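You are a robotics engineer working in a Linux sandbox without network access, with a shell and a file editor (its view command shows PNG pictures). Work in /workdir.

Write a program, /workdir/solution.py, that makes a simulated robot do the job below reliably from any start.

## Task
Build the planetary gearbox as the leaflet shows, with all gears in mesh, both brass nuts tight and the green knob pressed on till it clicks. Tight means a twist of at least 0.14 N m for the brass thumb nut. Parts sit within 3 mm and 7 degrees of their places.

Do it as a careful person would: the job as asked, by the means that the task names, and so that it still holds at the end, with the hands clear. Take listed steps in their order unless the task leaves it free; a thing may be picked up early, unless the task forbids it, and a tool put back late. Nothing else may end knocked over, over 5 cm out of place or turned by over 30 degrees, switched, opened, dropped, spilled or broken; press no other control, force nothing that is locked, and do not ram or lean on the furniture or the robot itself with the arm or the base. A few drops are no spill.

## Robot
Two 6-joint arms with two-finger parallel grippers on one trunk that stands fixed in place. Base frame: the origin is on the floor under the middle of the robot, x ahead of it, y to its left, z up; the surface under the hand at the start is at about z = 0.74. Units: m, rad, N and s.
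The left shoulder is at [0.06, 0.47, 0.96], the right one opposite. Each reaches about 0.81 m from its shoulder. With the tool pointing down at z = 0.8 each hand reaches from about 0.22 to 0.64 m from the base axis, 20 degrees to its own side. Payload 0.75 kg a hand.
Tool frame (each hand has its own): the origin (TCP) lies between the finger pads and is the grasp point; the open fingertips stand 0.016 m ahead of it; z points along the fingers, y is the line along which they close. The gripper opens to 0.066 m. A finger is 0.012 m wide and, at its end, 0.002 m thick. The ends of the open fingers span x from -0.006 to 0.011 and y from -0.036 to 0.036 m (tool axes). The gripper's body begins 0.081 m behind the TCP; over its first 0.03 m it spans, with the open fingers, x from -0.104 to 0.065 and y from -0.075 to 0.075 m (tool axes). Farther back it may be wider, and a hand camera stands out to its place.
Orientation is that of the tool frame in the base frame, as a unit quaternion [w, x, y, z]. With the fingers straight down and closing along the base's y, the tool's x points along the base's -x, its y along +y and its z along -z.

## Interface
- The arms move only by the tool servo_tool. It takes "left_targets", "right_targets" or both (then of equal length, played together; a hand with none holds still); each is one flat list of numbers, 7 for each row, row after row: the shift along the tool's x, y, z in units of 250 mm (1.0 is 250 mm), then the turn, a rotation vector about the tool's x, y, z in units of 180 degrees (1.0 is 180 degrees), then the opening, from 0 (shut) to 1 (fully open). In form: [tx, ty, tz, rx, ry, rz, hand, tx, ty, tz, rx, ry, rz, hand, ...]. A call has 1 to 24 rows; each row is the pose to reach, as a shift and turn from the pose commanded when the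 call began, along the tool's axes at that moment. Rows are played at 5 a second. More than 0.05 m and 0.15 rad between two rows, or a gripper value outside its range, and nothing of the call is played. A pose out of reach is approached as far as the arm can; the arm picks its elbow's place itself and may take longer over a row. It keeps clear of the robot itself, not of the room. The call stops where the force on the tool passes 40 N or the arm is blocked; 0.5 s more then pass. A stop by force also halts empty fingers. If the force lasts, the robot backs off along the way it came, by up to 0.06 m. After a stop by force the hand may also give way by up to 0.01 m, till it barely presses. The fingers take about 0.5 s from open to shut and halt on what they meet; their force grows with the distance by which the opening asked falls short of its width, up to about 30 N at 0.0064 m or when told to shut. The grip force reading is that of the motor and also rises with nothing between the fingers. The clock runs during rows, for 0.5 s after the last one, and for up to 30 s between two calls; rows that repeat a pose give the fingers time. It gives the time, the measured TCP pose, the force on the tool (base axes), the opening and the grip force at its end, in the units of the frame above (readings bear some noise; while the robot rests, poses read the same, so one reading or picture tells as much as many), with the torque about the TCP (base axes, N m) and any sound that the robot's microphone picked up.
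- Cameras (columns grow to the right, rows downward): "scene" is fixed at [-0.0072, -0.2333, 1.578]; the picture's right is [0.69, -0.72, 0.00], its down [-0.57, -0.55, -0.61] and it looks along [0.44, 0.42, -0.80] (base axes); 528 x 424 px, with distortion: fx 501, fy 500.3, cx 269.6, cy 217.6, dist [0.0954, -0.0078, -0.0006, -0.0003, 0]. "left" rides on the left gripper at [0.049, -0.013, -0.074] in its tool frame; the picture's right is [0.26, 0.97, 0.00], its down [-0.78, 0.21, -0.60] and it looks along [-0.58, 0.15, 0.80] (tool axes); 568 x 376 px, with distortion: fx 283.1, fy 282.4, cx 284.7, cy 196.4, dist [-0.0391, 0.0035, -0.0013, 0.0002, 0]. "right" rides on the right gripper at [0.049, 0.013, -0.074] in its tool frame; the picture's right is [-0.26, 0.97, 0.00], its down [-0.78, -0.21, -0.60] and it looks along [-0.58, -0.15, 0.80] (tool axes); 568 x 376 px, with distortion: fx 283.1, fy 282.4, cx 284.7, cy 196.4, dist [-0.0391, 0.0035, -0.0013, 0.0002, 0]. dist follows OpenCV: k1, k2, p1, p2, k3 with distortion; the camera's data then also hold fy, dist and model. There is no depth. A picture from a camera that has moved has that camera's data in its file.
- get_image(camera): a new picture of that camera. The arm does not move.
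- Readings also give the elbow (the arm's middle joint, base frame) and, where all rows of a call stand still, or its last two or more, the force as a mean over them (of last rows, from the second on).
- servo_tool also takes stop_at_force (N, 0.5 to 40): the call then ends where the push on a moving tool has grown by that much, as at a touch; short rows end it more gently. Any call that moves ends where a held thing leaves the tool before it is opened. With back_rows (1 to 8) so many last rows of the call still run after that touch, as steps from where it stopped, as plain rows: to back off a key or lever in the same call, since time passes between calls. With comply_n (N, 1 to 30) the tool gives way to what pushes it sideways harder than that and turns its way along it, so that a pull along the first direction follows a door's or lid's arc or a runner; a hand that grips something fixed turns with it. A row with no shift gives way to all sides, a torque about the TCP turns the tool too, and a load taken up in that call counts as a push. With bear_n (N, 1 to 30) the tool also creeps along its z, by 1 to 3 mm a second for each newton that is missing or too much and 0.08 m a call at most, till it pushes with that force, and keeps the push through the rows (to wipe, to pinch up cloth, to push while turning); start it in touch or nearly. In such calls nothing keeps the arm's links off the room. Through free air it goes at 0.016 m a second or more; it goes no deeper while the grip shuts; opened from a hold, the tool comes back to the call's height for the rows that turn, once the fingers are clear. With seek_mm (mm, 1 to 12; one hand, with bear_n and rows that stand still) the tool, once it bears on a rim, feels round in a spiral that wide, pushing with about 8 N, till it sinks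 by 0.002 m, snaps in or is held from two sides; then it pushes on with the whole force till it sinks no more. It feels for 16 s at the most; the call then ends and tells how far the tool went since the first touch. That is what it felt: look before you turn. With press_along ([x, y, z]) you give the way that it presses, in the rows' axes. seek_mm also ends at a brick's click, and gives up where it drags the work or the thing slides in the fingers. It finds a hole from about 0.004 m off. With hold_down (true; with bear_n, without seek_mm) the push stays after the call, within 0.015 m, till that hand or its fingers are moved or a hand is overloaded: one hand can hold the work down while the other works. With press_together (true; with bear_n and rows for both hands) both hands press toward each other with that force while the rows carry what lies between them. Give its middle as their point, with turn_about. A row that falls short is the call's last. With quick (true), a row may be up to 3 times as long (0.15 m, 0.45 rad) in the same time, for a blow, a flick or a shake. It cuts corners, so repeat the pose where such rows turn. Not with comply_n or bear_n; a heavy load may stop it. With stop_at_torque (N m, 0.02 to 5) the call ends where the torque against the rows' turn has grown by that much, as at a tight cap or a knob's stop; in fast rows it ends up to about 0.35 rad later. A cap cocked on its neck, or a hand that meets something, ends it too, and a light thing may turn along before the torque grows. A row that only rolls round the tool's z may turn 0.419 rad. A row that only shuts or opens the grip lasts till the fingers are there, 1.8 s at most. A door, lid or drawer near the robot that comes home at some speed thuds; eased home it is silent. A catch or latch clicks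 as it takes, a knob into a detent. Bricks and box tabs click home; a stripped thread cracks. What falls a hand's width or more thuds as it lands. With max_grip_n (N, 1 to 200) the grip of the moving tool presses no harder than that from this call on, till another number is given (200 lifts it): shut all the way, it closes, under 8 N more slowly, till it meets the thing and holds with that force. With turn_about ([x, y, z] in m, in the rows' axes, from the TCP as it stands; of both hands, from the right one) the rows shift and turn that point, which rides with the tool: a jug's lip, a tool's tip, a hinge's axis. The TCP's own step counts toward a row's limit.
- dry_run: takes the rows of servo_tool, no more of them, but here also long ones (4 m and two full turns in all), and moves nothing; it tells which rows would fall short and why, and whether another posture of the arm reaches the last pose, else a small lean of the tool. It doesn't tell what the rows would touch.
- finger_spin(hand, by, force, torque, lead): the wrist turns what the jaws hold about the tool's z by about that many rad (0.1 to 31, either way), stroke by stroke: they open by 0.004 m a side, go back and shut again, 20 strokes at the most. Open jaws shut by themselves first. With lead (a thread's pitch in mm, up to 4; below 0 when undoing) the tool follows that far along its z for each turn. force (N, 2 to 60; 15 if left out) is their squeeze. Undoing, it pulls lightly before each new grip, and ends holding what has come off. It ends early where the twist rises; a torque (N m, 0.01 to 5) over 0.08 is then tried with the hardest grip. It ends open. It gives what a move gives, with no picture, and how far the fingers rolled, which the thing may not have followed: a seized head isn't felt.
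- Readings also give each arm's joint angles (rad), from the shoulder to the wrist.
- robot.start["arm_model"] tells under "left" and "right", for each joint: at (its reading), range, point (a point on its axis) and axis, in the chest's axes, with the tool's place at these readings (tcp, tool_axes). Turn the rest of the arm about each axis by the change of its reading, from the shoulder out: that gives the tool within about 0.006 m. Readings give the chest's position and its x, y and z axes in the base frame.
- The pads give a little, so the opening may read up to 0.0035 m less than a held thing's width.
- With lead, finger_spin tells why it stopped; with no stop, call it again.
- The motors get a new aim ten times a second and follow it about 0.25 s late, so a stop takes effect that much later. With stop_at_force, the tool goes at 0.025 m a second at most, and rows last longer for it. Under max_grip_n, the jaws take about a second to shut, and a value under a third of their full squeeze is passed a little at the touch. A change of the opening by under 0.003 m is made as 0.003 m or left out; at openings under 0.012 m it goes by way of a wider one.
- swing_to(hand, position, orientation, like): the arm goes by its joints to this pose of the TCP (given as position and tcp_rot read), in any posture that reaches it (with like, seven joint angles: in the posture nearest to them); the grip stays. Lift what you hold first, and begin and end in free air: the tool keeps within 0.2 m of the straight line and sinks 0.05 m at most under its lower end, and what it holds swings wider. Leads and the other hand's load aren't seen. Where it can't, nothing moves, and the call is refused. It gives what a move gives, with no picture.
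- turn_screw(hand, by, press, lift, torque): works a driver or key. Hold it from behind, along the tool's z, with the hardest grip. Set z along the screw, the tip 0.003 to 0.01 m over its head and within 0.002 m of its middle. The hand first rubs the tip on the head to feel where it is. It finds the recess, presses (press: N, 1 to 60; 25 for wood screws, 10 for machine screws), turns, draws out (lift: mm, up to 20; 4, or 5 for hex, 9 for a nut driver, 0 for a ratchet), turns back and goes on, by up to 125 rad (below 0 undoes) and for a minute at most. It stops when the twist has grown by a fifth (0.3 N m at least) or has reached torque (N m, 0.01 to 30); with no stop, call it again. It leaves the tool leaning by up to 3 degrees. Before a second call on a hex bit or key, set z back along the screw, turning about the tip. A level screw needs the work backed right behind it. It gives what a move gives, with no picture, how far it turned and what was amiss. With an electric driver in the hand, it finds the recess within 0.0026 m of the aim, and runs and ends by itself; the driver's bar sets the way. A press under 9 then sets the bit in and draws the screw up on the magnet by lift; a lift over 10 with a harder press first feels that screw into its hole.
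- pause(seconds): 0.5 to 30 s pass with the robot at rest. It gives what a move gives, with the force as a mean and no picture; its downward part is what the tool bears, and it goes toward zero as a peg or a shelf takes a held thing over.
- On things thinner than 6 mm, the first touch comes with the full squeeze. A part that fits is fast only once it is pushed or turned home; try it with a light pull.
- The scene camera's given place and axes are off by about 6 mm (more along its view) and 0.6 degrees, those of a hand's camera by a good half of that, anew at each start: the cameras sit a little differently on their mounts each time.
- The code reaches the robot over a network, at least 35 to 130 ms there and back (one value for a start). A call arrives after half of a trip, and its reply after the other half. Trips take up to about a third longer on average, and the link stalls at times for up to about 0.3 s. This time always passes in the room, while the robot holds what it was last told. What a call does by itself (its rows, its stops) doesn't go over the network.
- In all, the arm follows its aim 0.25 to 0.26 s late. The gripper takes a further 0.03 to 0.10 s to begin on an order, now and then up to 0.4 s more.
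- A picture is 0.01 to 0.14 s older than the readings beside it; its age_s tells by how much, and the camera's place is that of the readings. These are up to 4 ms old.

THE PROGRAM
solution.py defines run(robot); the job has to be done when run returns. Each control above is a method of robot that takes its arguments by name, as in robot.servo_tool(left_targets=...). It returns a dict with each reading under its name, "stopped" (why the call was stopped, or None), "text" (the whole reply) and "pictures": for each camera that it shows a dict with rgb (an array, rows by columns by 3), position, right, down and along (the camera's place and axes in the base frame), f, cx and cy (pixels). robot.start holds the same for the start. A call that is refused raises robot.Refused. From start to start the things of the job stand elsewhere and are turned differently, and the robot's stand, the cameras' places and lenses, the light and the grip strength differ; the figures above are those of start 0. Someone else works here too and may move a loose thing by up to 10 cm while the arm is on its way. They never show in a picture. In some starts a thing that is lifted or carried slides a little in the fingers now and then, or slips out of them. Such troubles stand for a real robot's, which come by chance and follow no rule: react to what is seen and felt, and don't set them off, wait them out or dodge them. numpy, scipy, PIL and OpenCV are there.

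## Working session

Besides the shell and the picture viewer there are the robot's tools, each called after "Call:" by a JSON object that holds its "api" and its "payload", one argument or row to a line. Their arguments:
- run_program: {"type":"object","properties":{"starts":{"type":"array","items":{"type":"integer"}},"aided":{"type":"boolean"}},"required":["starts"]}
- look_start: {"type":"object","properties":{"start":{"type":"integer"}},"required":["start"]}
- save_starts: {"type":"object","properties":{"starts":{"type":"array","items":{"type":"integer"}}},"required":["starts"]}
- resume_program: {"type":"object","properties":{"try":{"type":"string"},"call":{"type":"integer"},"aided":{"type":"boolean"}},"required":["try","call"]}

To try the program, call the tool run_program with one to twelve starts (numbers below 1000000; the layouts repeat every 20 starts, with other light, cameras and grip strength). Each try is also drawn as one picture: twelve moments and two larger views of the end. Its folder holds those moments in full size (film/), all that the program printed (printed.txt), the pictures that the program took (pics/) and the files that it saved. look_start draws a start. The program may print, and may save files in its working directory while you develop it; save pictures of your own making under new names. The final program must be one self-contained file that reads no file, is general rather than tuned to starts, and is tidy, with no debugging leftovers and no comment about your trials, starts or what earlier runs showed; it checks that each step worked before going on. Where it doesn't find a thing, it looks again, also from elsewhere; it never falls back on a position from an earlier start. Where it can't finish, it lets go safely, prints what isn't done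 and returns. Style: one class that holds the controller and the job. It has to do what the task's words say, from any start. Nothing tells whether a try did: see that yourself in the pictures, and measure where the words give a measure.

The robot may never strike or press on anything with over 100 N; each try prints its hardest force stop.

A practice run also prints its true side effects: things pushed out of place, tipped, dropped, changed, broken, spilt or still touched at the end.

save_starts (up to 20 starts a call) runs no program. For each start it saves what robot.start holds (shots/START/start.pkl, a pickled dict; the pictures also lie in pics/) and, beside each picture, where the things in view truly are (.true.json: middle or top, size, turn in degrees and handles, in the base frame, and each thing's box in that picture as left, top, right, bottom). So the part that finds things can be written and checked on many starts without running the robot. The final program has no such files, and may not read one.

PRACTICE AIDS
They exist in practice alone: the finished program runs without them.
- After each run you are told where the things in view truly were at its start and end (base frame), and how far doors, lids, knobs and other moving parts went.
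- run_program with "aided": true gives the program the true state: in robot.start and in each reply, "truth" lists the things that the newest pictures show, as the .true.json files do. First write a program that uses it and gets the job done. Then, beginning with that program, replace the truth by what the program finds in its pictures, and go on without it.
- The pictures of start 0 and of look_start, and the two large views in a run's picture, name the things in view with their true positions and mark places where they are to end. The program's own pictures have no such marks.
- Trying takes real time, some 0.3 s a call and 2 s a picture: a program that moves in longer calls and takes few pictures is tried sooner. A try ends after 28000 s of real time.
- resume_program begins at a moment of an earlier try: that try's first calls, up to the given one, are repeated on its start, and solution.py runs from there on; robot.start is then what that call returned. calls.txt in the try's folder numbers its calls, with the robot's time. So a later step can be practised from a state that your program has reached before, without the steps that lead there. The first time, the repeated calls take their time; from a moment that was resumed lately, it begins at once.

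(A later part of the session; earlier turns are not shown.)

```bash
cd /workdir; cat src/j_hold.py
```

```text
    # ------------------------------------------------------------ taking and placing

    def sees(self, arm, part, least=0.3):
        score, count = self.look(arm).scores.get(id(part), (0, 0))
        #~ say("  sees", part.kind, score, count, err(self, part))
        return score > least

    def track(self, arm):
        """Follows the held part by sight; where it has slid too far for that, fits it anew."""
        part, view = arm.held, self.look(arm)
        score, count = view.scores.get(id(part), (0, 0))
        #~ say("  sees", part.kind, score, count, err(self, part))
        if score < max(0.65 * part.score, 0.4 * (part.kind != "axle")):
            pinch, others = self.hand(arm) @ shift(z=-3), [body for body in self.scene() if body is not part]
            swivel = 0.1 if part.kind == "axle" else 1
            guesses = [lifted(pinch, -drop) @ turn(y=angle * DEG * swivel) @ inv(pinch) @ part.pose
                       for drop in (0, -3, 4) for angle in (0, -9, 9, -20, 20, -35, 35)]
            sigma = np.repeat([2, 0.08 * swivel], 3)
            fits = [trial(part.kind, {**self.shapes, "streak": part.shape}, where, [view], others, sigma, (8, 4, 2.5))
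                    for where in guesses]
            best, where = max(fits, key=lambda found: found[0])
            #~ say("  regain", score, part.score, best, fits[0][0], gap(part.pose, where) * [1, 1, 1, 57, 57, 57])
            if best > max(1.25 * score, 0.65 * part.score):
                self.put(part, where, sigma / 2)
                part.grip, part.shape, score = inv(self.hand(arm)) @ where, self.shapes[part.kind], best
        part.score += 0.2 * (score - part.score)

    def jostle(self, amount=1.0):
        """Allows for the play of the housing in its brackets and of the parts that turn in it."""
        self.loosen(self.housing, amount * np.array([0.25, 0.25, 0, 0, 0, 0.003]))
        for part in self.parts:
            if part.parent and part.kind in ("carrier", "planet", "sun"):
                self.loosen(part, amount * np.array([0.05, 0.05, 0, 0, 0, 0.02 if part.kind == "carrier" else 0.05]))

    def may_slide(self, arm, amount=1.0):
        """Allows for a held part to slide up or down in the fingers and to swivel between them."""
        hand = self.hand(arm)
        if arm.held.kind == "axle":  # it mirrors its surroundings, so sight alone cannot tell how it leans
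            amount *= 0.1
        self.loosen(arm.held, (0, 0, 0.25 * amount, 0, 0, 0), shift(*hand[:3, 3]))
        self.loosen(arm.held, amount * np.array([0.05, 0.04, 0.03, 0.003, 0.015, 0.003]), hand @ shift(z=-2))

    def shut(self, arm, **options):
        return self.set_opening(arm, 0, 2, **options)

    def reach_down(self, arm, target, low=1.2):
        """Brings the open hand down to the pose that target() gives, or till it touches."""
        for _ in range(4):
            self.hover(arm, backed(target(), 7), 4)
            for _ in range(10):
                way, goal = backing(target()), target()
                height = self.hand(arm)[2, 3] - goal[2, 3]
                sink = np.clip(0.8 * height - 0.2, 0, 3.0)
                off = goal[:3, 3] + way * (height - sink) / way[2] - self.hand(arm)[:3, 3]
                #~ say("   reach", off[:2], height, self.pressure(arm))
                if self.pressure(arm) > 3 or height < 0.8 and np.hypot(*off[:2]) < 1.3:
                    break
                self.nudge(arm, np.r_[0.7 * off[:2], -sink])
            if height > -low:
                break
        return height

    def grasp(self, part, leg):
        """Shuts the fingers on a part with the planned grip."""
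        arm, faint, self.intent = leg.arm, self.faint(part), part.pose @ leg.hand
        self.travel(arm, backed(self.intent, 32), min(WIDE, leg.width + PICK_PLAY + 1))
        self.loosen(part, (0.5, 0.5, 0.02, 0, 0, 0.02), shift(*part.pose[:3, 3]))
        there = self.sees(arm, part, 0.22) or faint
        if there:
            self.glide(arm, backed(part.pose @ leg.hand, 16))
        if not there or not (self.sees(arm, part, 0.22) or faint):
            raise RuntimeError(f"the {part.kind} is not where it was")
        self.reach_down(arm, lambda: part.pose @ leg.hand)
        self.sees(arm, part)
        #~ say("  at", gap(part.pose @ leg.hand, self.hand(arm)) * [1, 1, 1, 57, 57, 57])
        if np.linalg.norm(gap(part.pose @ leg.hand, self.hand(arm))[:3]) > 5.5:
            raise RuntimeError(f"the fingers do not get round the {part.kind}")
        self.shut(arm)
        #~ say("  shut", arm.opening, leg.width, gap(part.pose @ leg.hand, self.hand(arm)) * [1, 1, 1, 57, 57, 57])
        if not leg.width - 3.8 < arm.opening < leg.width + 1.5:
            if arm.opening < 2:
                self.misgrips.append((part.kind, carry(part.pose, part.shape.middle)))
            self.set_opening(arm, min(WIDE, leg.width + PICK_PLAY))
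            raise RuntimeError(f"the fingers did not close on the {part.kind} as planned")
        self.attach(arm, part, leg.width)
        self.loosen(part, faint * np.array([0.7, 0.7, 2.5, 0, 0, 0]))
        self.loosen(part, (0.15, 1.5, 0.1, 0.03, 0.003, 0.05), self.hand(arm) @ shift(z=-2))
        self.learn(adjoint(inv(part.grip))[[1, 3]] @ self.own_slopes(part),
                   gap(np.eye(4), inv(leg.hand @ part.grip))[[1, 3]], (0.25, 0.015))

    def pick(self, part, leg):
        self.grasp(part, leg)
        self.glide(leg.arm, backed(self.hand(leg.arm), 25), 5)
        self.may_slide(leg.arm, 2)
        part.score *= 0.6
        self.track(leg.arm)
        #~ say("  grip", leg.arm.opening, gap(leg.hand, inv(part.grip)) * [1, 1, 1, 57, 57, 57])

    def release(self, arm):
        """Opens the fingers a little and draws them up and away."""
        self.drive(arm, [arm.q], free=False)
        self.set_opening(arm, min(WIDE, arm.held.width + PLACE_PLAY + 1.5), 2)
        part = self.detach(arm)
        self.glide(arm, backed(self.hand(arm), 30), 5)
        self.loosen(part, (1, 1, 2, 0.05, 0.05, 0.05))

    def bring(self, arm, place, height):
        """Carries the held part to a height above a place."""
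        self.intent = place @ inv(arm.held.grip)
        self.travel(arm, lifted(self.intent, height))
        self.may_slide(arm, 3)
        self.track(arm)

    def set_down(self, arm, place):
        part = arm.held
        self.bring(arm, place, 20)
        self.reach_down(arm, lambda: place @ inv(part.grip))
        self.release(arm)
        self.rest(part)

    def put_aside(self, arm):
        """Sets the held part down on a clear spot of the board: as it rests best, or else as it hangs."""
        part = arm.held
        resting, hanging = resting_turns(part.kind), about(2, np.arange(0, 360, 30) * DEG) @ pose(part.pose[:3, :3])
        for turns, height in ((resting, 1), (resting, 5), (hanging, 1), (hanging, 12)):
            leg = self.plan(part, lifted(self.free_places(part, turns), height), regrip=False)
            if leg:
                self.reframe(part, inv(leg.likeness))
                return self.set_down(arm, leg.place)
        raise RuntimeError(f"there is no room to put the {part.kind} down")

    def fetch(self, part):
        """Gets a part into a hand, in a grip that suits its seat; returns that seat."""
        drop = FITS[part.kind].drop
        for _ in range(5):
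            direct = not self.faint(part)  # a lying axle is stood up first, where it shows better
            if not part.arm:
                leg = self.plan(part, lifted(self.seats(part), drop), direct=direct)
                if not leg:
                    self.misgrips += [(part.kind, carry(part.pose, part.shape.middle))] * bool(part.score < 1.4 * PLAUSIBLE)
                    raise RuntimeError(f"no hand can take the {part.kind}")
                #~ say("==", part.kind, leg.arm.name, lean(part.pose @ leg.hand), leg.cost, leg.final, leg.hand[:3, 3])
                self.pick(part, leg)
            leg = self.plan(part, lifted(self.seats(part), drop), direct=direct)
            if not leg:
                raise RuntimeError(f"the {part.kind} cannot be taken to its place in this grip")
            #~ say("  place", leg.cost, leg.final, leg.place[:3, 3], lean(leg.place @ leg.likeness @ inv(part.grip)))
            self.reframe(part, inv(leg.likeness))
            if leg.final:
                return lifted(leg.place, -drop)
            self.set_down(part.arm, leg.place)
            self.find(part)
        raise RuntimeError(f"found no good grip on the {part.kind}")

    def lower(self, arm, aside):
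        """Lowers the held part by sight to this offset from its seat; tells if it got well in.

        A broad part is slid about on the rim. A slim one is not, as it would swivel in the fingers.
        """
        part, stuck = arm.held, 0
        fits, radius = FITS[part.kind], min(part.shape.hi[0], 13)
        for _ in range(40):
            pressure = self.pressure(arm)
            self.jostle(1 if gap(self.home(part), part.pose)[2] < fits.entry + 2 else 0.1)
            self.may_slide(arm, 1 if pressure > 1 else 0.3)
            self.track(arm)
            goal = self.home(part)
            off = goal[:3, 3] - part.pose[:3, 3]
            off, height, spin = off[:2], -off[2], heading(goal @ inv(part.pose))
            rim = height + radius * max(0.0, tilt(inv(goal) @ part.pose) - 3 * DEG)
            stuck = stuck + 1 if pressure > 1.8 else 0
            #~ say("   in", off, height, spin * 57, "tilt", tilt(inv(goal) @ part.pose) * 57, "F", pressure, stuck)
            if height < 0.6 or stuck >= 3 and rim < min(fits.entry - 1.3, fits.drop + 0.5):
                return True
            if part.kind == "nut" and stuck >= 3 and np.hypot(*off) < 0.6 and rim < fits.entry + 0.3:
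                return True
            slim = part.kind in ("axle", "sun") and height > fits.entry - 2.4
            if stuck > (2 if slim else 11):
                break
            if rim < fits.entry - 2.4:
                move = 0.6 * beyond(off, 1.2 - 0.2 * min(stuck, 5))
            elif stuck > 4:
                move = 0.9 * (off + 0.45 * np.sqrt(stuck - 4) * np.array([np.cos(1.9 * stuck), np.sin(1.9 * stuck)]))
            else:
                move = 0.9 * beyond(off + aside, 0.7) if stuck else 0.65 * (off + aside)
            wait = fits.entry + 0.8 < height < fits.entry + 3.5 and np.hypot(*(off + aside)) > 1.0
            sink = 0 if wait or pressure > 3.5 + 0.3 * stuck * (rim < fits.entry - 2.4) else 1.2 if stuck else 2.5
            if self.nudge(arm, np.r_[move, -sink], 0.6 * spin, part.grip[:3, 3]):
                return False
        if part.kind == "nut":  # it may have caught its thread, and must not be pulled then
            return np.hypot(*off) < 2.5 and rim < fits.entry + 3
        return rim < fits.entry - 4 or rim < fits.entry - 0.7 and np.hypot(*off) < 0.5

    def insert(self, arm, seat):
        """Takes the held part to its seat; after each miss it lifts it and tries a little aside."""
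        part, entry = arm.held, FITS[arm.held.kind].entry
        self.bring(arm, seat, entry + 16)
        for attempt in range(7 if part.kind == "axle" else 4):
            aside = np.sqrt(attempt) * np.array([np.cos(2.4 * attempt), np.sin(2.4 * attempt)])
            above = shift(*aside, entry + 7) @ self.home(part) @ inv(part.grip)
            if strain(self.joints(arm, above)) > 2.5:
                break
            self.hover(arm, above)
            if self.lower(arm, aside):
                return
        raise RuntimeError(f"the {part.kind} does not go in")

    def take_in_place(self, part):
        """Grips a part where it sits, without lifting it; returns the arm."""
        leg = self.plan(part, part.pose[None], regrip=False)
        if not leg:
            raise RuntimeError(f"no hand can take the {part.kind}")
        self.grasp(part, leg)
        return leg.arm
```

```bash
cd /workdir; cat src/k_job.py src/i_find.py src/e_land.py
```

```text
    # ------------------------------------------------------------ the job

    def of_kind(self, kind):
        return [part for part in self.parts if part.kind == kind]

    def next_part(self):
        return next((part for part in self.parts if not part.done), None)

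    def bearer(self, part):
        kind = {"axle": "carrier", "planet": "carrier", "knob": "sun"}.get(part.kind)
        return self.of_kind(kind)[0] if kind else self.housing

    def bearing_of(self, part):
        """The direction in which a part lies from the middle of the housing, and its turn there."""
        local = inv(self.housing.pose) @ part.pose
        return np.arctan2(local[1, 3], local[0, 3]), heading(local)

    def seats(self, part):
        """The poses that a part may take in the gearbox, with its teeth set to mesh."""
        kind, base = part.kind, self.bearer(part).pose
        if kind == "carrier":
            seats = shift(z=7) @ about(2, np.arange(0, 120, 10) * DEG)
        elif kind == "axle":
            seats = about(2, THIRDS) @ shift(ORBIT, 0, 9)
        elif kind == "planet":
            phase = TOOTH / 2 - 3 * heading(inv(self.housing.pose) @ base)
            seats = about(2, THIRDS) @ shift(ORBIT, 0, 17) @ turn(z=phase)
        elif kind == "sun":
            phases = [2 * way - spin + TOOTH / 2 for way, spin in map(self.bearing_of, self.of_kind("planet"))]
            seats = [shift(z=17) @ turn(z=mean_angle(phases, TOOTH))]
        elif kind == "nut":
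            seats = [shift(0, side * STUD, 47) for side in SIDES]
        else:
            seats = [shift(z={"bearing": 6, "ring": 24, "cover": 38, "knob": 35.5}[kind])]
        taken = [other.pose[:2, 3] for other in self.of_kind(kind) if other.parent and other is not part]
        return np.array([seat for seat in base @ np.array(seats)
                         if all(np.hypot(*(seat[:2, 3] - place)) > 15 for place in taken)])

    def home(self, part):
        """The seat nearest to a part, facing as nearly like the part as it may."""
        seat = min(self.seats(part), key=lambda seat: np.hypot(*(seat[:2, 3] - part.pose[:2, 3])))
        spin = heading(inv(seat) @ part.pose)
        return seat @ turn(z=spin - (wrap(spin, KEYED[part.kind]) if part.kind in KEYED else 0))

    def misfit(self, part):
        """How far a part's middle is aside from its seat and above it, and how the part is tilted."""
        middle = shift(*part.shape.middle)
        off = gap(self.home(part) @ middle, part.pose @ middle)
        return np.hypot(*off[:2]), off[2], np.hypot(*off[3:5])

    def seated(self, part):
        """Tells if a part is seen to sit in its seat; if so, the filter takes it to sit just there."""
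        (aside, height, slant), fits = self.misfit(part), FITS[part.kind]
        #~ if aside < 20: say("  left", aside, height, slant * 57, err(self, part))
        fast = aside < 9 and (part.left < THREAD - 1.5 or part.kind == "knob" and self.clicked)
        if not (fast or aside < fits.aside and -9 < height < fits.seated and slant < fits.slant):
            return False
        rise = max(0.0, part.left - SPARE) * (part.kind == "nut")
        self.loosen(part, (aside, aside, abs(height - rise), slant, slant, 0))
        self.pin(part, lifted(self.home(part), rise), (0.1, 0.1, 9 if part.kind == "knob" else 0.1, 0.005, 0.005, 9),
                 self.bearer(part))
        self.loosen(part, (0, 0, 0.5 * (part.kind == "nut"), 0, 0, 0))
        part.parent = self.bearer(part)
        return True

    def let_go(self, arm):
        """Lets go of the held part, and makes sure that it has stayed in its seat."""
        part = arm.held
        self.release(arm)
        if not (self.sees(arm, part, 0.2) and self.seated(part) or self.inspect(part) and self.seated(part)):
            part.done = False
            raise RuntimeError(f"the {part.kind} is not seen in its place")

    def halfway(self, part):
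        """Tells if a part has stuck on its way into its seat, so that pushing is safer than pulling."""
        (aside, height, slant), fits = self.misfit(part), FITS[part.kind]
        if part.kind == "nut":  # one that has caught its thread would lift the whole gearbox
            return aside < 5 and height < 12 and slant < 25 * DEG
        return not part.pushed and aside < 3 and slant < 12 * DEG and fits.seated < height < fits.entry - 1

    def mismatch(self, planet):
        """How far a planet's teeth are turned from where they suit the ring's."""
        way, spin = self.bearing_of(planet)
        return wrap(spin + 2 * way - TOOTH / 2, TOOTH)

    def set_teeth(self, arm):
        """Turns the held planet on its axle, and swings the carrier by it, till all planets suit the ring."""
        part, others = arm.held, [planet for planet in self.of_kind("planet") if planet.parent]
        for _ in range(8):
            self.jostle()
            self.track(arm)
            swing, own = -mean_angle([self.mismatch(planet) for planet in others], TOOTH) / 3, self.mismatch(part)
            #~ say("   teeth", swing * 57, own * 57, np.array([self.mismatch(p) * 57 for p in others]), self.pressure(arm))
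            if max(3 * abs(swing), abs(own)) < 0.55 * MESH_PLAY:
                break
            move = swing * np.cross(UP, part.pose[:3, 3] - self.housing.pose[:3, 3])
            self.nudge(arm, 0.8 * move * [1, 1, 0], -0.8 * (own + 2 * swing), part.grip[:3, 3])

    def check_teeth(self):
        """Makes sure that no planet's teeth are in the ring's way; corrects them by the odd one out."""
        planets = self.of_kind("planet")
        for _ in range(5):
            self.jostle(2)
            self.views_of([carry(self.housing.pose, (0, 0, 38))] * 2, 150)
            misses = np.array([self.mismatch(planet) for planet in planets])
            #~ say("  teeth", 57 * misses)
            if np.abs(misses).max() < MESH_PLAY:
                return
            arm = self.take_in_place(planets[np.abs(wrap(misses - mean_angle(misses, TOOTH), TOOTH)).argmax()])
            self.set_teeth(arm)
            self.let_go(arm)
        raise RuntimeError("the planets' teeth stay in the ring's way")

    def mount(self, part):
        """Takes a part from wherever it is to its place in the gearbox, and makes it fast there."""
        if part.kind == "ring":
            self.check_teeth()
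        self.find(part)
        if part.idling or not self.seated(part):
            part.left, part.pushed, part.idling, self.clicked = THREAD, self.halfway(part), False, False
            if part.pushed:
                arm = self.take_in_place(part)
                self.lower(arm, np.zeros(2))
            else:
                seat = self.fetch(part)
                arm = part.arm
                #~ snapshot(self, "held " + part.kind); self.seat_now = seat
                self.insert(arm, seat)
            #~ snapshot(self, "in " + part.kind)
            if part.kind == "planet":
                self.set_teeth(arm)
            if part.kind == "knob":
                self.press_on(arm)
            self.let_go(arm)
        if part.kind == "nut":
            #~ snapshot(self, "on nut")
            self.screw_down(part)
        if part.kind == "knob" and not self.clicked:
            self.press_again(part)
        part.done = True
        #~ snapshot(self, part.kind)

    def press_again(self, knob):
        """Takes a new grip on the knob where it sits, and presses it."""
        arm = self.take_in_place(knob)
        self.press_on(arm)
        self.let_go(arm)
        if not self.clicked:
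            raise RuntimeError("the knob has not clicked")

    def clear_hands(self):
        """Lifts the working hand away, and has it put down what it holds."""
        for arm in self.arms:
            if not arm.parked:
                if not arm.held and arm.order < 5:
                    self.set_opening(arm, min(WIDE, arm.opening + 8))
                self.glide(arm, backed(self.hand(arm), 30), 5)
            if arm.held:
                self.may_slide(arm, 3)
                self.track(arm)
                self.put_aside(arm)

    def assemble(self):
        """Mounts the parts in the leaflet's order, trying again after mishaps."""
        mishaps, shaken = [], False
        while self.next_part():
            part = self.next_part()
            try:
                if shaken:
                    self.clear_hands()
                    self.look_over(8)
                shaken, self.intent = False, None
                self.mount(part)
            except Exception as trouble:
                #~ say("TROUBLE", trouble, "" if type(trouble) is RuntimeError else traceback.format_exc()); snapshot(self, "trouble")
                mishaps, shaken = mishaps + [part.slot], True
                if self.intent is not None:
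                    self.setbacks.append(self.intent)
                if mishaps.count(part.slot) > 5 or len(mishaps) > 20:
                    raise
                print(f"Trying again: {trouble}.")

    def look_over(self, amount):
        """Two pictures of the gearbox, after it may have been jostled by this much."""
        self.jostle(amount)
        return self.views_of([carry(self.housing.pose, (0, 0, 50))] * 2, 190)

    def unseen(self):
        """The parts on top of the gearbox that a last look does not show in their places."""
        views = self.look_over(2)
        return [part for part in self.parts if part.kind in ("ring", "cover", "nut", "knob")
                and max(view.scores.get(id(part), (0, 0))[0] for view in views) < 0.2]

    def build(self):
        """Does the whole job, leaves the hands clear and says how it went."""
        try:
            self.take_stock()
            #~ snapshot(self, "found")
            self.assemble()
            for part in self.unseen():
                part.done = False
        except Exception as trouble:
            #~ say("FATAL", traceback.format_exc())
            print(f"Giving up: {trouble}.")
        finally:
            self.withdraw()
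            undone = [part.kind for part in self.parts if not part.done]
            print(f"Not done: {', '.join(undone)}." if undone else "The gearbox is built.")

    def withdraw(self):
        """Lets go of whatever is held, and parks both arms."""
        for _ in range(3):
            try:
                self.clear_hands()
                for arm in self.arms:
                    if not arm.parked:
                        self.park(arm)
                return
            except Exception as trouble:
                print(f"While withdrawing: {trouble}.")


def run(robot):
    GearboxBuilder(robot).build()

    # ------------------------------------------------------------ finding

    def rest(self, part):
        """If a part lies about level on the board or the table, takes it to lie just so."""
        lying = 90 in LYING.get(part.kind, []) and abs(part.pose[2, 2]) < 0.4
        if lying:
            self.reframe(part, turn(z=np.arctan2(part.pose[2, 1], part.pose[2, 0])))
        shape, where = self.shapes[part.kind], part.pose
        axis = unit(where[:3, 2] * [1, 1, 0]) if lying else np.sign(where[2, 2]) * UP
        middle = carry(where, shape.middle)
        level = shift(*middle) @ turn(*np.cross(where[:3, 2], axis)) @ shift(*-middle) @ where
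        afloat = hold_on(shape, level, narrowed(np.minimum(self.ground, 0), 2))
        if where[:3, 2] @ axis > np.cos(9 * DEG) and abs(afloat) < 3:
            self.pin(part, lifted(level, -afloat), (0.2, 99, 99, 9, 0.01, 9) if lying else (99, 99, 0.1, 0.002, 0.002, 9))

    def settle_on(self, part, score, where):
        self.put(part, where, (1.5, 1.5, 1.5, 0.08, 0.08, 0.08))
        self.rest(part)
        part.score, part.missed = score, 0

    def views_of(self, points, distance):
        """Pictures of these points, each from another side."""
        views, shun = [], []
        arm = min(self.arms, key=lambda arm: self.viewpoint(arm, points[0], distance)[1] + 0.3 * arm.parked)
        for point in points:
            where, cost = self.viewpoint(arm, point, distance, shun)
            if cost < 20:
                self.travel(arm, where, WIDE)
                views.append(self.look(arm))
                shun.append(unit(point - views[-1].pose[:3, 3]))
        return views

    def candidates(self, part, views, count, near=None):
        """Fits of a part at the likeliest places that these pictures show, the best first."""
        if not views:
            return []
        for view in views:
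            if view.bare is None:
                read_floor(view, self.board)
        others = [other for other in self.known() if other is not part]
        found = clues(part.kind, views, others, self.ground)
        if near is None:
            found.sort(key=lambda clue: self.times(self.blanks, part, clue[1:3]))
        else:
            found = [clue for clue in found if 6 < np.hypot(*(clue[1:3] - near[:2])) < 45]
            found = [(1, *near[:2], cue) for cue in range(len(CUES[part.kind][1]))] + found
        fits = [best_pose(part.kind, self.shapes, clue, views, [self.board] + others, self.terrain(without=part))
                for clue in found[:count]]
        kept = []
        for score, where in sorted(fits, key=lambda found: -found[0]):
            spot = carry(where, part.shape.middle)
            if not self.phantom(part, where) and all(np.hypot(*(spot - other)[:2]) > 9 for _, _, other in kept):
                kept.append((score * 0.7 ** (self.times(self.blanks, part, spot) * (near is None)), where, spot))
        return sorted((found[:2] for found in kept), key=lambda found: -found[0])

    def times(self, notes, part, spot):
        """How many of these notes are about this kind of part at this spot."""
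        return sum(kind == part.kind and np.hypot(*(place[:2] - spot[:2])) < 10 for kind, place in notes)

    def phantom(self, part, where):
        """Tells if the fingers have twice failed to get hold of anything where a part seems to lie."""
        return self.times(self.misgrips, part, carry(where, part.shape.middle)) > 1

    def inspect(self, part):
        """Takes a close look at where a part is thought to be, and fits it anew; tells if it is there."""
        spot = carry(part.pose, part.shape.middle)
        self.loosen(part, (1, 1, 1, 0.05, 0.05, 0.05))
        views = self.views_of([spot] * 2, 135 + part.shape.hi[1])
        others = [other for other in self.scene() if other is not part]
        guesses = [part.pose]
        if part is self.next_part() and np.hypot(*(self.home(part)[:2, 3] - spot[:2])) < 15:
            guesses.append(self.home(part))
        fits = [trial(part.kind, self.shapes, where, views, others, (1, 1, 1, 0.03, 0.03, 0.03), (4, 2.5))
                for where in guesses]
        fits[1:] = [(1.08 * score, where) for score, where in fits[1:]]  # of like fits, the seat is the likelier
        fits += self.candidates(part, views, 2 + (part.kind == "axle"), spot)
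        #~ old = part.pose; part.pose = max(fits, key=lambda found: found[0])[1]; say("  inspect", part.kind, np.array([f[0] for f in fits]), err(self, part)); part.pose = old
        fits = [(score, where) for score, where in fits
                if score > least_score(part.kind, where) * 0.88 ** part.searches and not self.phantom(part, where)]
        if not fits:
            self.blanks.append((part.kind, spot))
            self.forget(part)
            return False
        self.settle_on(part, *max(fits, key=lambda found: found[0]))
        return True

    def wider_views(self, part, effort):
        """Ever wider sets of pictures in which to look for a part."""
        if effort and part.last is not None:
            around = [np.r_[np.minimum(part.last[:2] + offset, (90, 999)), 0] for offset in spun(box(-45, 45, -45, 45), 0.8)]
            yield self.views_of(around, 250)
        yield self.overview
        for distance in (235, 190) * (effort > 1):
            self.overview = [view for arm in self.arms for view in self.survey(arm, distance)]
            yield self.overview

    def guesses(self, part, effort):
        """The poses in which a lost part may lie, with their scores, as the search goes on."""
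        for views in self.wider_views(part, effort):
            fits = self.candidates(part, views, 20 if part.kind == "axle" else 4)
            yield from fits[:1] + [found for found in fits[1:3] if found[0] > 0.5 * PLAUSIBLE]
        if effort > 1:
            yield from ((0, seat) for seat in self.seats(part)[:1 if part.kind == "carrier" else None])

    def locate(self, part, effort):
        """Makes sure of where a part lies, and searches for it if it is not there; tells if it was found.

        With effort 0 it searches the pictures at hand, with 1 the part's surroundings, with 2 everywhere.
        """
        if part.pose is not None and self.inspect(part):
            return True
        last = part.last
        for score, where in self.guesses(part, effort):
            self.settle_on(part, score, where)
            if self.inspect(part):
                return True
            part.last = last
        return False

    def catch_up(self, sought):
        """Finds anew the other loose parts that pictures have ceased to show, as when someone has moved them."""
        for part in self.parts:
            if part is not sought and part.pose is not None and not part.parent and part.missed > 1:
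                #~ say("MISSED", part.kind, err(self, part))
                self.locate(part, 1)

    def find(self, part):
        self.catch_up(part)
        if not self.locate(part, 2):
            part.searches += 1
            raise RuntimeError(f"the {part.kind} is nowhere to be seen")
        self.catch_up(part)

    def take_stock(self):
        """Calibrates both arms, surveys the table and finds all the parts."""
        for arm in self.arms:
            self.swing(arm, self.parking(arm))
            arm.parked = True
        self.find_board()
        self.overview = [view for arm in self.arms[::-1] for view in [self.calibrate(arm)] + self.survey(arm)]
        for kind in CUES:
            parts = [part for part in self.parts if part.kind == kind]
            fits = self.candidates(parts[0], self.overview, 24 if kind == "axle" else len(parts) + 1)
            for part, (score, where) in zip(parts, fits):
                if score > 0.5 * PLAUSIBLE:
                    self.settle_on(part, score, where)
                    #~ say("found", kind, score, err(self, part))
            for part in parts:
                if part.score < 1.1 * PLAUSIBLE:
                    self.locate(part, 0)
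# ---------------------------------------------------------------- the terrain

GROUND_X, GROUND_Y = np.arange(-340, 341), np.arange(-700, 701)
LEAFLET = 148


def ground_cell(points):
    column = np.clip((points[..., 0] - GROUND_X[0] + 0.5).astype(np.int32), 0, len(GROUND_X) - 1)
    row = np.clip((points[..., 1] - GROUND_Y[0] + 0.5).astype(np.int32), 0, len(GROUND_Y) - 1)
    return row * len(GROUND_X) + column


def bare_ground(board):
    """The heights of the table and the board."""
    return np.maximum(board.top.take(board.cell_of(*np.meshgrid(GROUND_X, GROUND_Y))), TABLE).astype(np.float32)


def widened(height, radius):
    return cv2.dilate(height, cv2.getStructuringElement(cv2.MORPH_ELLIPSE, (2 * radius + 1,) * 2))


def narrowed(height, radius):
    return -widened(-height, radius)


def fenced(height, radius):
    """A terrain with a margin round everything, and with the leaflet that leans behind the board."""
    return widened(np.maximum(height, np.clip(1.75 * (GROUND_X - LEAFLET), TABLE, 265).astype(np.float32)), radius)


def clearance(poses, points, height):
    """For each pose, how far the lowest of these points stays above the terrain."""
    if poses.ndim == 3 and len(poses) > 300:
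        return np.concatenate([clearance(poses[k:k + 300], points, height) for k in range(0, len(poses), 300)])
    poses = poses.astype(np.float32)
    placed = points.astype(np.float32) @ poses[..., :3, :3].swapaxes(-1, -2) + poses[..., None, :3, 3]
    return (placed[..., 2] - height.take(ground_cell(placed))).min(-1)
```

```bash
cd /workdir; cat src/g_move.py src/e_kin.py src/e_hand.py; cat dev/t39.py; cat dev/snap.py
```

```text
    # ------------------------------------------------------------ moving

    def send(self, arm, aims, orders, **options):
        """Plays joint aims and openings as rows of the servo tool; tells why it stopped, if it did."""
        rows, last = [], forward(arm.aim)
        for aim, order in zip(aims, orders):
            rows += [(tool, order) for tool in straight(last, forward(aim), 47, 0.128)]
            last = rows[-1][0]
        while rows:
            chunk, rows, origin = rows[:24], rows[24:], forward(arm.aim)
            flat = np.ravel([np.r_[gap(origin, tool) / np.repeat([250, np.pi], 3), order / WIDE]
                             for tool, order in chunk])
            reply = self.note(self.robot.servo_tool(**{arm.name + "_targets": flat.tolist()}, **options))
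            arm.aim, arm.order, arm.parked = backward(chunk[-1][0]), chunk[-1][1], False
            stopped = reply["stopped"] or "out of reach" * ("out of reach" in reply["text"])
            #~ if stopped: say("STOP", arm.name, stopped[:90], arm.q, [l[50:150] for l in reply["text"].split("\n") if "reach" in l])
            if stopped:
                arm.aim = arm.q.copy()
                if "force" in stopped or "reach" in stopped:
                    self.regain(arm)
            if arm.held and arm.opening < 0.5 * arm.held.width:
                part = self.detach(arm)
                self.forget(part)
                raise RuntimeError(f"the {part.kind} slipped out of the fingers")
            if stopped:
                return stopped
        return None

    def finish(self, arm, aims, q, opening=None, **options):
        """Plays joint aims, then rocks the last one within the shoulder's slack at the angles q.

        The robot takes over the wrist's aim only after a step of some size; the rocking is that step.
        """
        rock = np.sign((slack(q) + arm.bias)[:, 1].mean() - (aims[-1] - q)[1]) * np.array([0, 0.015, 0, 0, 0, 0])
        aims = [*aims, aims[-1] + rock] + [aims[-1]] * 3
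        return self.send(arm, aims, [arm.order if opening is None else opening] * len(aims), **options)

    def drive(self, arm, path, opening=None, free=True, **options):
        """Follows a path of joint readings, leading each joint by the slack that its friction takes.

        A move through free air teaches the slack.
        """
        aims, q, lead = [], arm.q, arm.aim - arm.q
        for target in path:
            low, high = slack(target) + arm.bias
            before = lead
            lead = np.clip(np.clip(lead, low, high) + (target - q) * (high - low) / 0.0016, low, high)
            if np.abs(lead - before).max() > 0.02 and np.abs(target - q).max() > 0.006:
                aims.append(q + lead)
            aims.append(target + lead)
            q = target
        stopped = self.finish(arm, aims, q, opening, **options)
        #~ TRACE.append(("drive", arm.name, free, q, arm.q.copy(), arm.aim.copy(), np.array([lead <= low, lead >= high]), arm.bias.copy()))
        if free and not stopped and np.abs(q - arm.q).max() > 0.08:
            #~ say("ASTRAY", q - arm.q)
            self.regain(arm)
            return "astray"
        if free and not stopped:
            short = np.clip(q - arm.q, -0.02, 0.02)
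            common = 0.5 * np.where(np.abs(short) > 0.008, short, 0)
            arm.bias += 0.35 * short * [lead <= low, lead >= high] + common
            narrow = np.maximum(0.001 - np.diff(slack(q) + arm.bias, axis=0), 0)
            arm.bias += narrow * [[-0.5], [0.5]]
        return stopped

    def glide(self, arm, target, stride=12.0, opening=None, **options):
        """Moves the hand straight to a pose."""
        return self.drive(arm, self.joints(arm, straight(self.hand(arm), target, stride)), opening, **options)

    def hover(self, arm, target, stride=6.0):
        """Comes down to a pose, and rests the aims of the waist and the elbow amid their slack."""
        above = backed(target, 8)
        self.drive(arm, self.joints(arm, np.r_[straight(self.hand(arm), above), [above], straight(above, target, stride)]))
        arm.drag += 0.5 * np.clip(arm.force - arm.drag, -2, 2)
        arm.fine = np.where(FINE_JOINTS, arm.aim, arm.q + (slack(arm.q) + arm.bias).mean(0))

    def pressure(self, arm):
        """How hard the hand presses down: the force beyond the joints' drag on a free way down."""
        return arm.force - arm.drag

    def nudge(self, arm, move, spin=0.0, point=np.zeros(3)):
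        """After hover, moves a point of the hand a little, by the wrist and the sinking shoulder alone."""
        hand = self.hand(arm)
        slopes = adjoint(pose(hand[:3, :3].T, point)) @ jacobian(arm.q + arm.zeros)
        slopes = slopes[[0, 1, 5, 2]][:, FINE_JOINTS]
        aside, free = np.r_[move[:2], spin], self.pressure(arm) < 2
        sink = max(0.0, np.linalg.solve(slopes, np.r_[aside, move[2]])[0] if free else move[2] / slopes[3, 0])
        change = np.r_[0, sink, 0, np.linalg.solve(slopes[:3, 1:], aside - slopes[:3, 0] * sink * free)]
        change *= min(1.0, 0.08 / (np.abs(change).max() + 1e-9))
        start, arm.fine, count = arm.fine, arm.fine + change, int(abs(move[2]) / 2.6) + 1
        return self.finish(arm, [start + change * (k + 1) / count for k in range(count)], arm.q + change)

    def travel(self, arm, target, opening=None, margin=14.0):
        """Takes the hand to a pose, rising over all that is in the way."""
        for other in self.arms:
            if other is not arm and not other.parked:
                self.park(other)
        return self.cross(arm, target, opening, margin) and self.cross(arm, target, opening, margin)

    def cross(self, arm, target, opening, margin):
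        """One go at travelling; tells why it stopped, if it did."""
        start, end = arm.q, self.joints(arm, target)
        fine = np.linspace(start, end, 200)
        hands = self.hand(arm, fine)
        way = np.r_[0, np.cumsum(np.maximum(
            np.linalg.norm(np.diff(hands[:, :3, 3], axis=0), axis=1) / 42,
            np.linalg.norm(np.diff(hands[:, :3, :3], axis=0), axis=(1, 2)) / 0.165))]
        points = [skin[::3] if k == 0 else skin for o in {arm.opening, opening or arm.opening}
                  for k, skin in enumerate(hand_skin(o))]
        if arm.held:
            points.append(carry(arm.held.grip, arm.held.shape.sparse))
        need = margin - clearance(hands, np.vstack(points), fenced(self.terrain(), 10))
        rise = max(0.0, need.max())
        across = lifted(hands[np.searchsorted(way, np.linspace(0, way[-1], int(way[-1]) + 2)).clip(0, 199)], rise)
        up = self.joints(arm, straight(hands[0], across[0], 20)) if rise > 2 else []
        down = self.joints(arm, straight(across[-1], target, 20)) if rise > 2 else []
        across = self.joints(arm, across)
        if len(up) and need[0] > 0 and opening is not None and abs(opening - arm.order) > 1:
            stopped = self.drive(arm, up)
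            return stopped or self.drive(arm, [*across, across[-1], *down], opening)
        return self.drive(arm, [*up, *across, across[-1], *down], opening)

    def parking(self, arm):
        return shift(230, 10 * arm.side, 70) @ DOWN

    def park(self, arm):
        """Takes an arm out of the way, to its own side."""
        for other in self.arms:
            other.parked, other.was_parked = True, other.parked
        self.travel(arm, arm.shoulder @ self.parking(arm) @ TIP, None if arm.held else WIDE)
        for other in self.arms:
            other.parked = other is arm or other.was_parked

    def swing(self, arm, tool):
        """Goes by the joints to a pose from the shoulder, which also makes the aim known."""
        x, y, z, w = Rotation.from_matrix(tool[:3, :3]).as_quat()
        place = (tool[:3, 3] + arm.origin) / 1000
        reply = self.note(self.robot.swing_to(hand=arm.name, position=place.tolist(), orientation=[w, x, y, z],
                                              like=arm.posture))
        arm.aim = arm.q.copy() if reply["stopped"] else backward(tool)

    def regain(self, arm):
        """Makes the aim known again after the robot has changed it by an unknown amount."""
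        try:
            self.swing(arm, forward(arm.q + (slack(arm.q) + arm.bias).mean(0)))
        except self.robot.Refused:
            arm.aim = arm.q.copy()

    def set_opening(self, arm, opening, rows=3, **options):
        return self.send(arm, [arm.aim] * rows, [opening] * rows, **options)

# ---------------------------------------------------------------- the arm

UPPER, FOREARM, WRIST = np.array([59.55, 0.0, 300.0]), 300.0, 200.0
TIP = shift(2.3, 0, 16.7)
DOWN = turn(y=np.pi)
JOINT_LOW = np.array([-2.6, -1.2, 0.47, -2.2, 0.35, -2.9])
JOINT_HIGH = np.array([2.6, 1.19, 2.55, 2.2, 2.05, 2.9])
JOINT_EASE = np.array([0.2, 0.2, 0.42, 0.3, 0.4, 0.12])
TRUNK = (165, -100)  # from the shoulder: the hand must stay ahead of this x or above this z
FINE_JOINTS = np.array([False, True, False, True, True, True])


def about(axis, angles):
    """A stack of poses that turn about one axis."""
    angles = np.asarray(angles, float)
    t = np.tile(np.eye(4), angles.shape + (1, 1))
    i, j = (axis + 1) % 3, (axis + 2) % 3
    t[..., i, i] = t[..., j, j] = np.cos(angles)
    t[..., j, i], t[..., i, j] = np.sin(angles), -np.sin(angles)
    return t


def forward(q):
    """The tool's pose from the shoulder, for joint angles in the right arm's sense."""
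    q = np.moveaxis(np.asarray(q, float), -1, 0)
    return (about(2, q[0]) @ about(1, q[1]) @ shift(*UPPER) @ about(1, q[2]) @ shift(z=FOREARM)
            @ about(2, q[3]) @ about(1, q[4]) @ about(2, q[5]) @ shift(z=WRIST))


def backward(tool):
    """The joint angles for tool poses; beyond its reach the arm comes out stretched."""
    x, y, z = np.moveaxis(tool[..., :3, 3] - WRIST * tool[..., :3, 2], -1, 0)
    upper, kink = np.linalg.norm(UPPER), np.arctan2(UPPER[0], UPPER[2])
    d = np.clip(np.sqrt(x * x + y * y + z * z), 60, upper + FOREARM - 0.8)
    waist = np.arctan2(y, x)
    shoulder = (np.arctan2(np.hypot(x, y), z) - kink
                - np.arccos((upper ** 2 + d * d - FOREARM ** 2) / (2 * upper * d)))
    elbow = np.arccos((d * d - upper ** 2 - FOREARM ** 2) / (2 * upper * FOREARM)) + kink
    m = about(1, -shoulder - elbow) @ about(2, -waist) @ tool
    return np.stack([waist, shoulder, elbow, np.arctan2(m[..., 1, 2], m[..., 0, 2]),
                     np.arccos(np.clip(m[..., 2, 2], -1, 1)),
                     np.arctan2(m[..., 2, 1], -m[..., 2, 0])], -1)


def jacobian(q):
    """The step of the hand, in its own axes, for each radian of each joint."""
    d = inv(forward(q) @ TIP) @ forward(q + 1e-5 * np.eye(6)) @ TIP
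    return np.array([d[:, 0, 3], d[:, 1, 3], d[:, 2, 3], d[:, 2, 1], d[:, 0, 2], d[:, 1, 0]]) / 1e-5


def strain(q):
    """A cost for postures that stretch the arm, crowd the trunk or near the joints' ends; infinite beyond these."""
    room = np.minimum(q - JOINT_LOW, JOINT_HIGH - q)
    palm = forward(q) @ [0, 0, -95, 1]
    leeway = np.hypot(np.maximum(palm[..., 0] - TRUNK[0], 0), np.maximum(palm[..., 2] - TRUNK[1], 0))
    cost = ((np.clip(1 - room / JOINT_EASE, 0, 1) ** 2).sum(-1) + 3 * np.clip((0.82 - q[..., 2]) / 0.3, 0, 9) ** 2
            + 3 * np.clip(2 - leeway / 30, 0, 2) ** 2)
    return np.where(room.min(-1) < 0, np.inf, cost)


def straight(a, b, stride=12.0, twist=0.1):
    """Poses along the straight way from a to b, without a."""
    d = gap(a, b)
    count = int(max(np.linalg.norm(d[:3]) / stride, np.linalg.norm(d[3:]) / twist)) + 1
    return np.array([a @ step(d * k / count) for k in range(1, count + 1)])


def slack(q):
    """How far each joint's aim leads the joint when it moves down (row 0) or up (row 1) in angle."""
    forearm = 3.6 * np.sin(q[1] + q[2])
    load = forearm + 6.6 * np.sin(q[1] + 0.2)
    return 1e-3 * np.array([[-2, -12 - 4.7 * load, -2 - 3 * forearm, -1, -2, -1],
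                            [2, 8 - 1.8 * load, 5 - forearm, 1, 0, 1]])


def adjoint(t):
    """Takes a small step in the frame of a parent to the frame that has the pose t in it."""
    r = t[:3, :3].T
    return np.block([[r, r @ np.cross(np.eye(3), -t[:3, 3])], [np.zeros((3, 3)), r]])




# ---------------------------------------------------------------- the hand

# The hand frame has the tool's axes and its origin midway between the fingertips.
WIDE = 66.0
PADS = shift(z=1.5)  # the fingers touch things this much beyond where they are seen to end
FINGER = (
    [(x, y, 0) for x in (-4.8, 4.8) for y in (-0.2, 2.2)]
    + [(-38, 9.3, -88), (-38, 38, -88), (17, 6.2, -57), (16.3, 28, -57)],
    [(x, y, z) for x, z in ((19, -56), (24, -61), (25, -68), (23, -73), (16, -77), (14, -95),
                            (-20, -95), (0, -56)) for y in (-0.108 * z, 26)],
)
PALM = [(x, y, z) for x in (-104, 68) for y in (-75, 75) for z in (-97, -130)]
CAMERA = [(x, y, z) for x, z in ((32, -76), (70, -104)) for y in (-36, 36)] + [(32, 0, -104)]


def finger_planes(mount, opening):
    """The fingers as convex bodies in the frame of a camera with this pose in the hand."""
    return [ConvexHull(carry(inv(PADS @ mount), (np.array(piece) + [0, opening / 2, 0]) * [1, side, 1])).equations
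            for piece in FINGER for side in SIDES]


def finger_lines(opening, camera_y):
    """Points on the fingers' straight edges that a hand camera sees against the work.

    Each row holds the place, the edge's direction and a place inside the finger.
    """
    front, back = (4.75, -0.3, 0), (-4.75, -0.3, 0)
    rows = []
    for side in SIDES:
        lines = [((4.75, 2.1, 0), (17, 29.5, -61), 0.06, 0.55, 16)]
        if opening / 2 > side * camera_y + 6:
            lines += [(front, back, 0.2, 0.8, 5), (back, (-27.7, 6.2, -61), 0.05, 0.9, 16)]
        elif opening / 2 < side * camera_y - 2:
            lines += [(front, (17, 6.2, -61), 0.06, 0.4, 16)]
        for a, b, first, last, count in lines:
            a, b, core = ((np.array(p) + [0, opening / 2, 0]) * [1, side, 1] for p in (a, b, (3, 4, -26)))
            rows += [np.r_[a + t * (b - a), unit(b - a), core] for t in np.linspace(first, last, count)]
    return np.array(rows)


def fit_mount(views, mount):
    """The camera's pose in the hand, from where the fingers' edges lie in its pictures."""
    moved = np.zeros(6)
    prior = np.diag(np.array([4, 4, 5, 0.006, 0.006, 0.006]) ** -2)
    for reach in (36, 26, 18, 12, 6, 6, 3, 3, 3):
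        info, pull = prior.copy(), -prior @ moved
        back = inv(PADS @ mount @ step(moved))
        for view in views:
            rows = finger_lines(view.opening, mount[1, 3])
            points = carry(back, rows[:, :3])
            uv = project(view, points)
            normal = unit(project(view, carry(back, rows[:, :3] + 0.1 * rows[:, 3:6])) - uv)[:, ::-1] * [1, -1]
            normal *= np.sign(((uv - project(view, carry(back, rows[:, 6:]))) * normal).sum(1))[:, None]
            steps = np.arange(-reach - 1, reach + 1.01, 0.25)
            line = sample(view.image, uv[:, None] + normal[:, None] * steps[:, None]).mean(2)
            dark = 0.5 * np.median(view.image) + 12
            rise = (line[:, 8:] - line[:, :-8]) * (line[:, :-8] < dark)
            off = steps[4:-4][rise.argmax(1)]
            trust = (rise.max(1) > 0.35 * dark) * inside(view, uv) / (1 + (off / (0.35 * reach)) ** 2)
            slopes = -pixel_slopes(view, points, normal)
            info += slopes.T @ (slopes * trust[:, None])
            pull += slopes.T @ (trust * off)
        moved += np.linalg.solve(info, pull)
    return mount @ step(moved)


def thinned(points, spacing):
    return points[np.unique(np.round(points / spacing) @ [1, 1e3, 1e6], return_index=True)[1]]


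def skin(corners, spacing):
    """Points all over a convex body."""
    corners = np.array(corners, float)
    t = np.linspace(0, 1, 90)
    u, v = (a.ravel() for a in np.meshgrid(t, t))
    weights = np.c_[u, v, 1 - u - v][u + v <= 1]
    faces = [weights @ corners[face] for face in ConvexHull(corners).simplices]
    return thinned(np.vstack([corners] + faces), spacing)


TIP_SKIN = skin(FINGER[0], 2.6)
TIP_SKIN = TIP_SKIN[TIP_SKIN[:, 2] > -30]
FINGER_SKIN = np.vstack([skin(piece, 11) for piece in FINGER])
FINGER_SKIN = FINGER_SKIN[FINGER_SKIN[:, 2] <= -30]
PALM_SKIN = np.vstack([skin(PALM, 16), skin(CAMERA, 16)])
PALM_SKIN = np.r_[PALM_SKIN[(PALM_SKIN[:, 2] > -105) | (np.abs(PALM_SKIN[:, 0] + 18) > 80)],
                  [(x, y, z) for x in (-60, 60) for y in (-50, 50) for z in (-170, -215, -260)]]


def hand_skin(opening):
    """Points on the fingertips, and points on the rest of the hand."""
    tips, fingers = (np.vstack([(points + [0, opening / 2, 0]) * [1, side, 1] for side in SIDES])
                     for points in (TIP_SKIN, FINGER_SKIN))
    return tips, np.vstack([fingers, PALM_SKIN])


from replay import *
from core import draw
import time
ns=code(); globals().update({k:v for k,v in ns.items() if k not in('run','print','draw')})
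class R: start=pickle.load(open('runs/010_start100/tape.pkl','rb'))['start']
b=GearboxBuilder(R); d=pickle.load(open('/tmp/v130.pkl','rb')); restore(b,d['snap'])
V=[Record(**dict(v,bare=None)) for v in d['views']]
ring=b.of_kind('ring')[0]; bear=b.of_kind('bearing')[0]; bear.pose=None; ring.pose=None
around=V[6:10]
f=b.candidates(ring,around,4); print([(round(s,2),w[:3,3].round()) for s,w in f]); b.settle_on(ring,*f[0])
print([ (round(c[0],2),round(c[1]),round(c[2])) for c in clues('bearing',around,b.known(),b.ground)[:6]])
f=b.candidates(bear,around,4); print([(round(s,2),carry(w,bear.shape.middle).round(),round(tilt(w)/DEG)) for s,w in f])
I=[]
for close in (V[10:12],V[-4:-2]):
    f=b.candidates(bear,close,3,np.array([16,238,13.])); print([(round(s,2),carry(w,bear.shape.middle).round(),round(tilt(w)/DEG)) for s,w in f])
    w=shift(16,238,13)@turn(z=175*DEG+np.pi/2*0)@turn(x=np.pi/2)@shift(z=-4)
    s,w=trial('bearing',b.shapes,w,close,b.scene(),(2,2,2,.1,.1,.1),(8,4,2.5)); print('from truth',s,carry(w,bear.shape.middle))
    body=Record(kind='bearing',shape=bear.shape,pose=w)
    for v in close:
        u,x=pixels_of(v,np.array([16,238,13.])); c=(u-40,x-40,u+40,x+40)
        I+=[draw(v,[],4,c),draw(v,[find_edges(expected_edges(v,body,b.scene()+[body]),3)],4,c)]
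grid(I,4,'/workdir/v/a.png')
"""snap.py RUN CALL|TAG[:n] -> /tmp/snap.pkl (state after that call of the tape); prints the call to resume from"""
from replay import *
def own(run,stop=None,quiet=True):
    d=glob.glob(f'/workdir/runs/{run}*')[0]; ns={}; exec(compile(open(d+'/solution.py').read(),d+'/solution.py','exec'),ns); return replay(run,None,stop,quiet,ns)
if __name__=='__main__':
    d=glob.glob(f'/workdir/runs/{sys.argv[1]}*')[0]; T=pickle.load(open(d+'/tape.pkl','rb'))
    offset=int(open(d+'/calls.txt').read().strip().split('\n')[-1].split()[0])-len(T['log'])
    if sys.argv[2].isdigit():
        ns=own(sys.argv[1],int(sys.argv[2])); ns['snapshot'](ns['B'],'x'); S=ns['SNAPS'][-1]
    else:
        tag,_,n=sys.argv[2].partition(':'); S=[s for s in T['snaps'] if s[1]==tag][int(n or 0)]
    pickle.dump(S[2],open('/tmp/snap.pkl','wb')); print(os.path.basename(d),'call',S[0]+offset)
```

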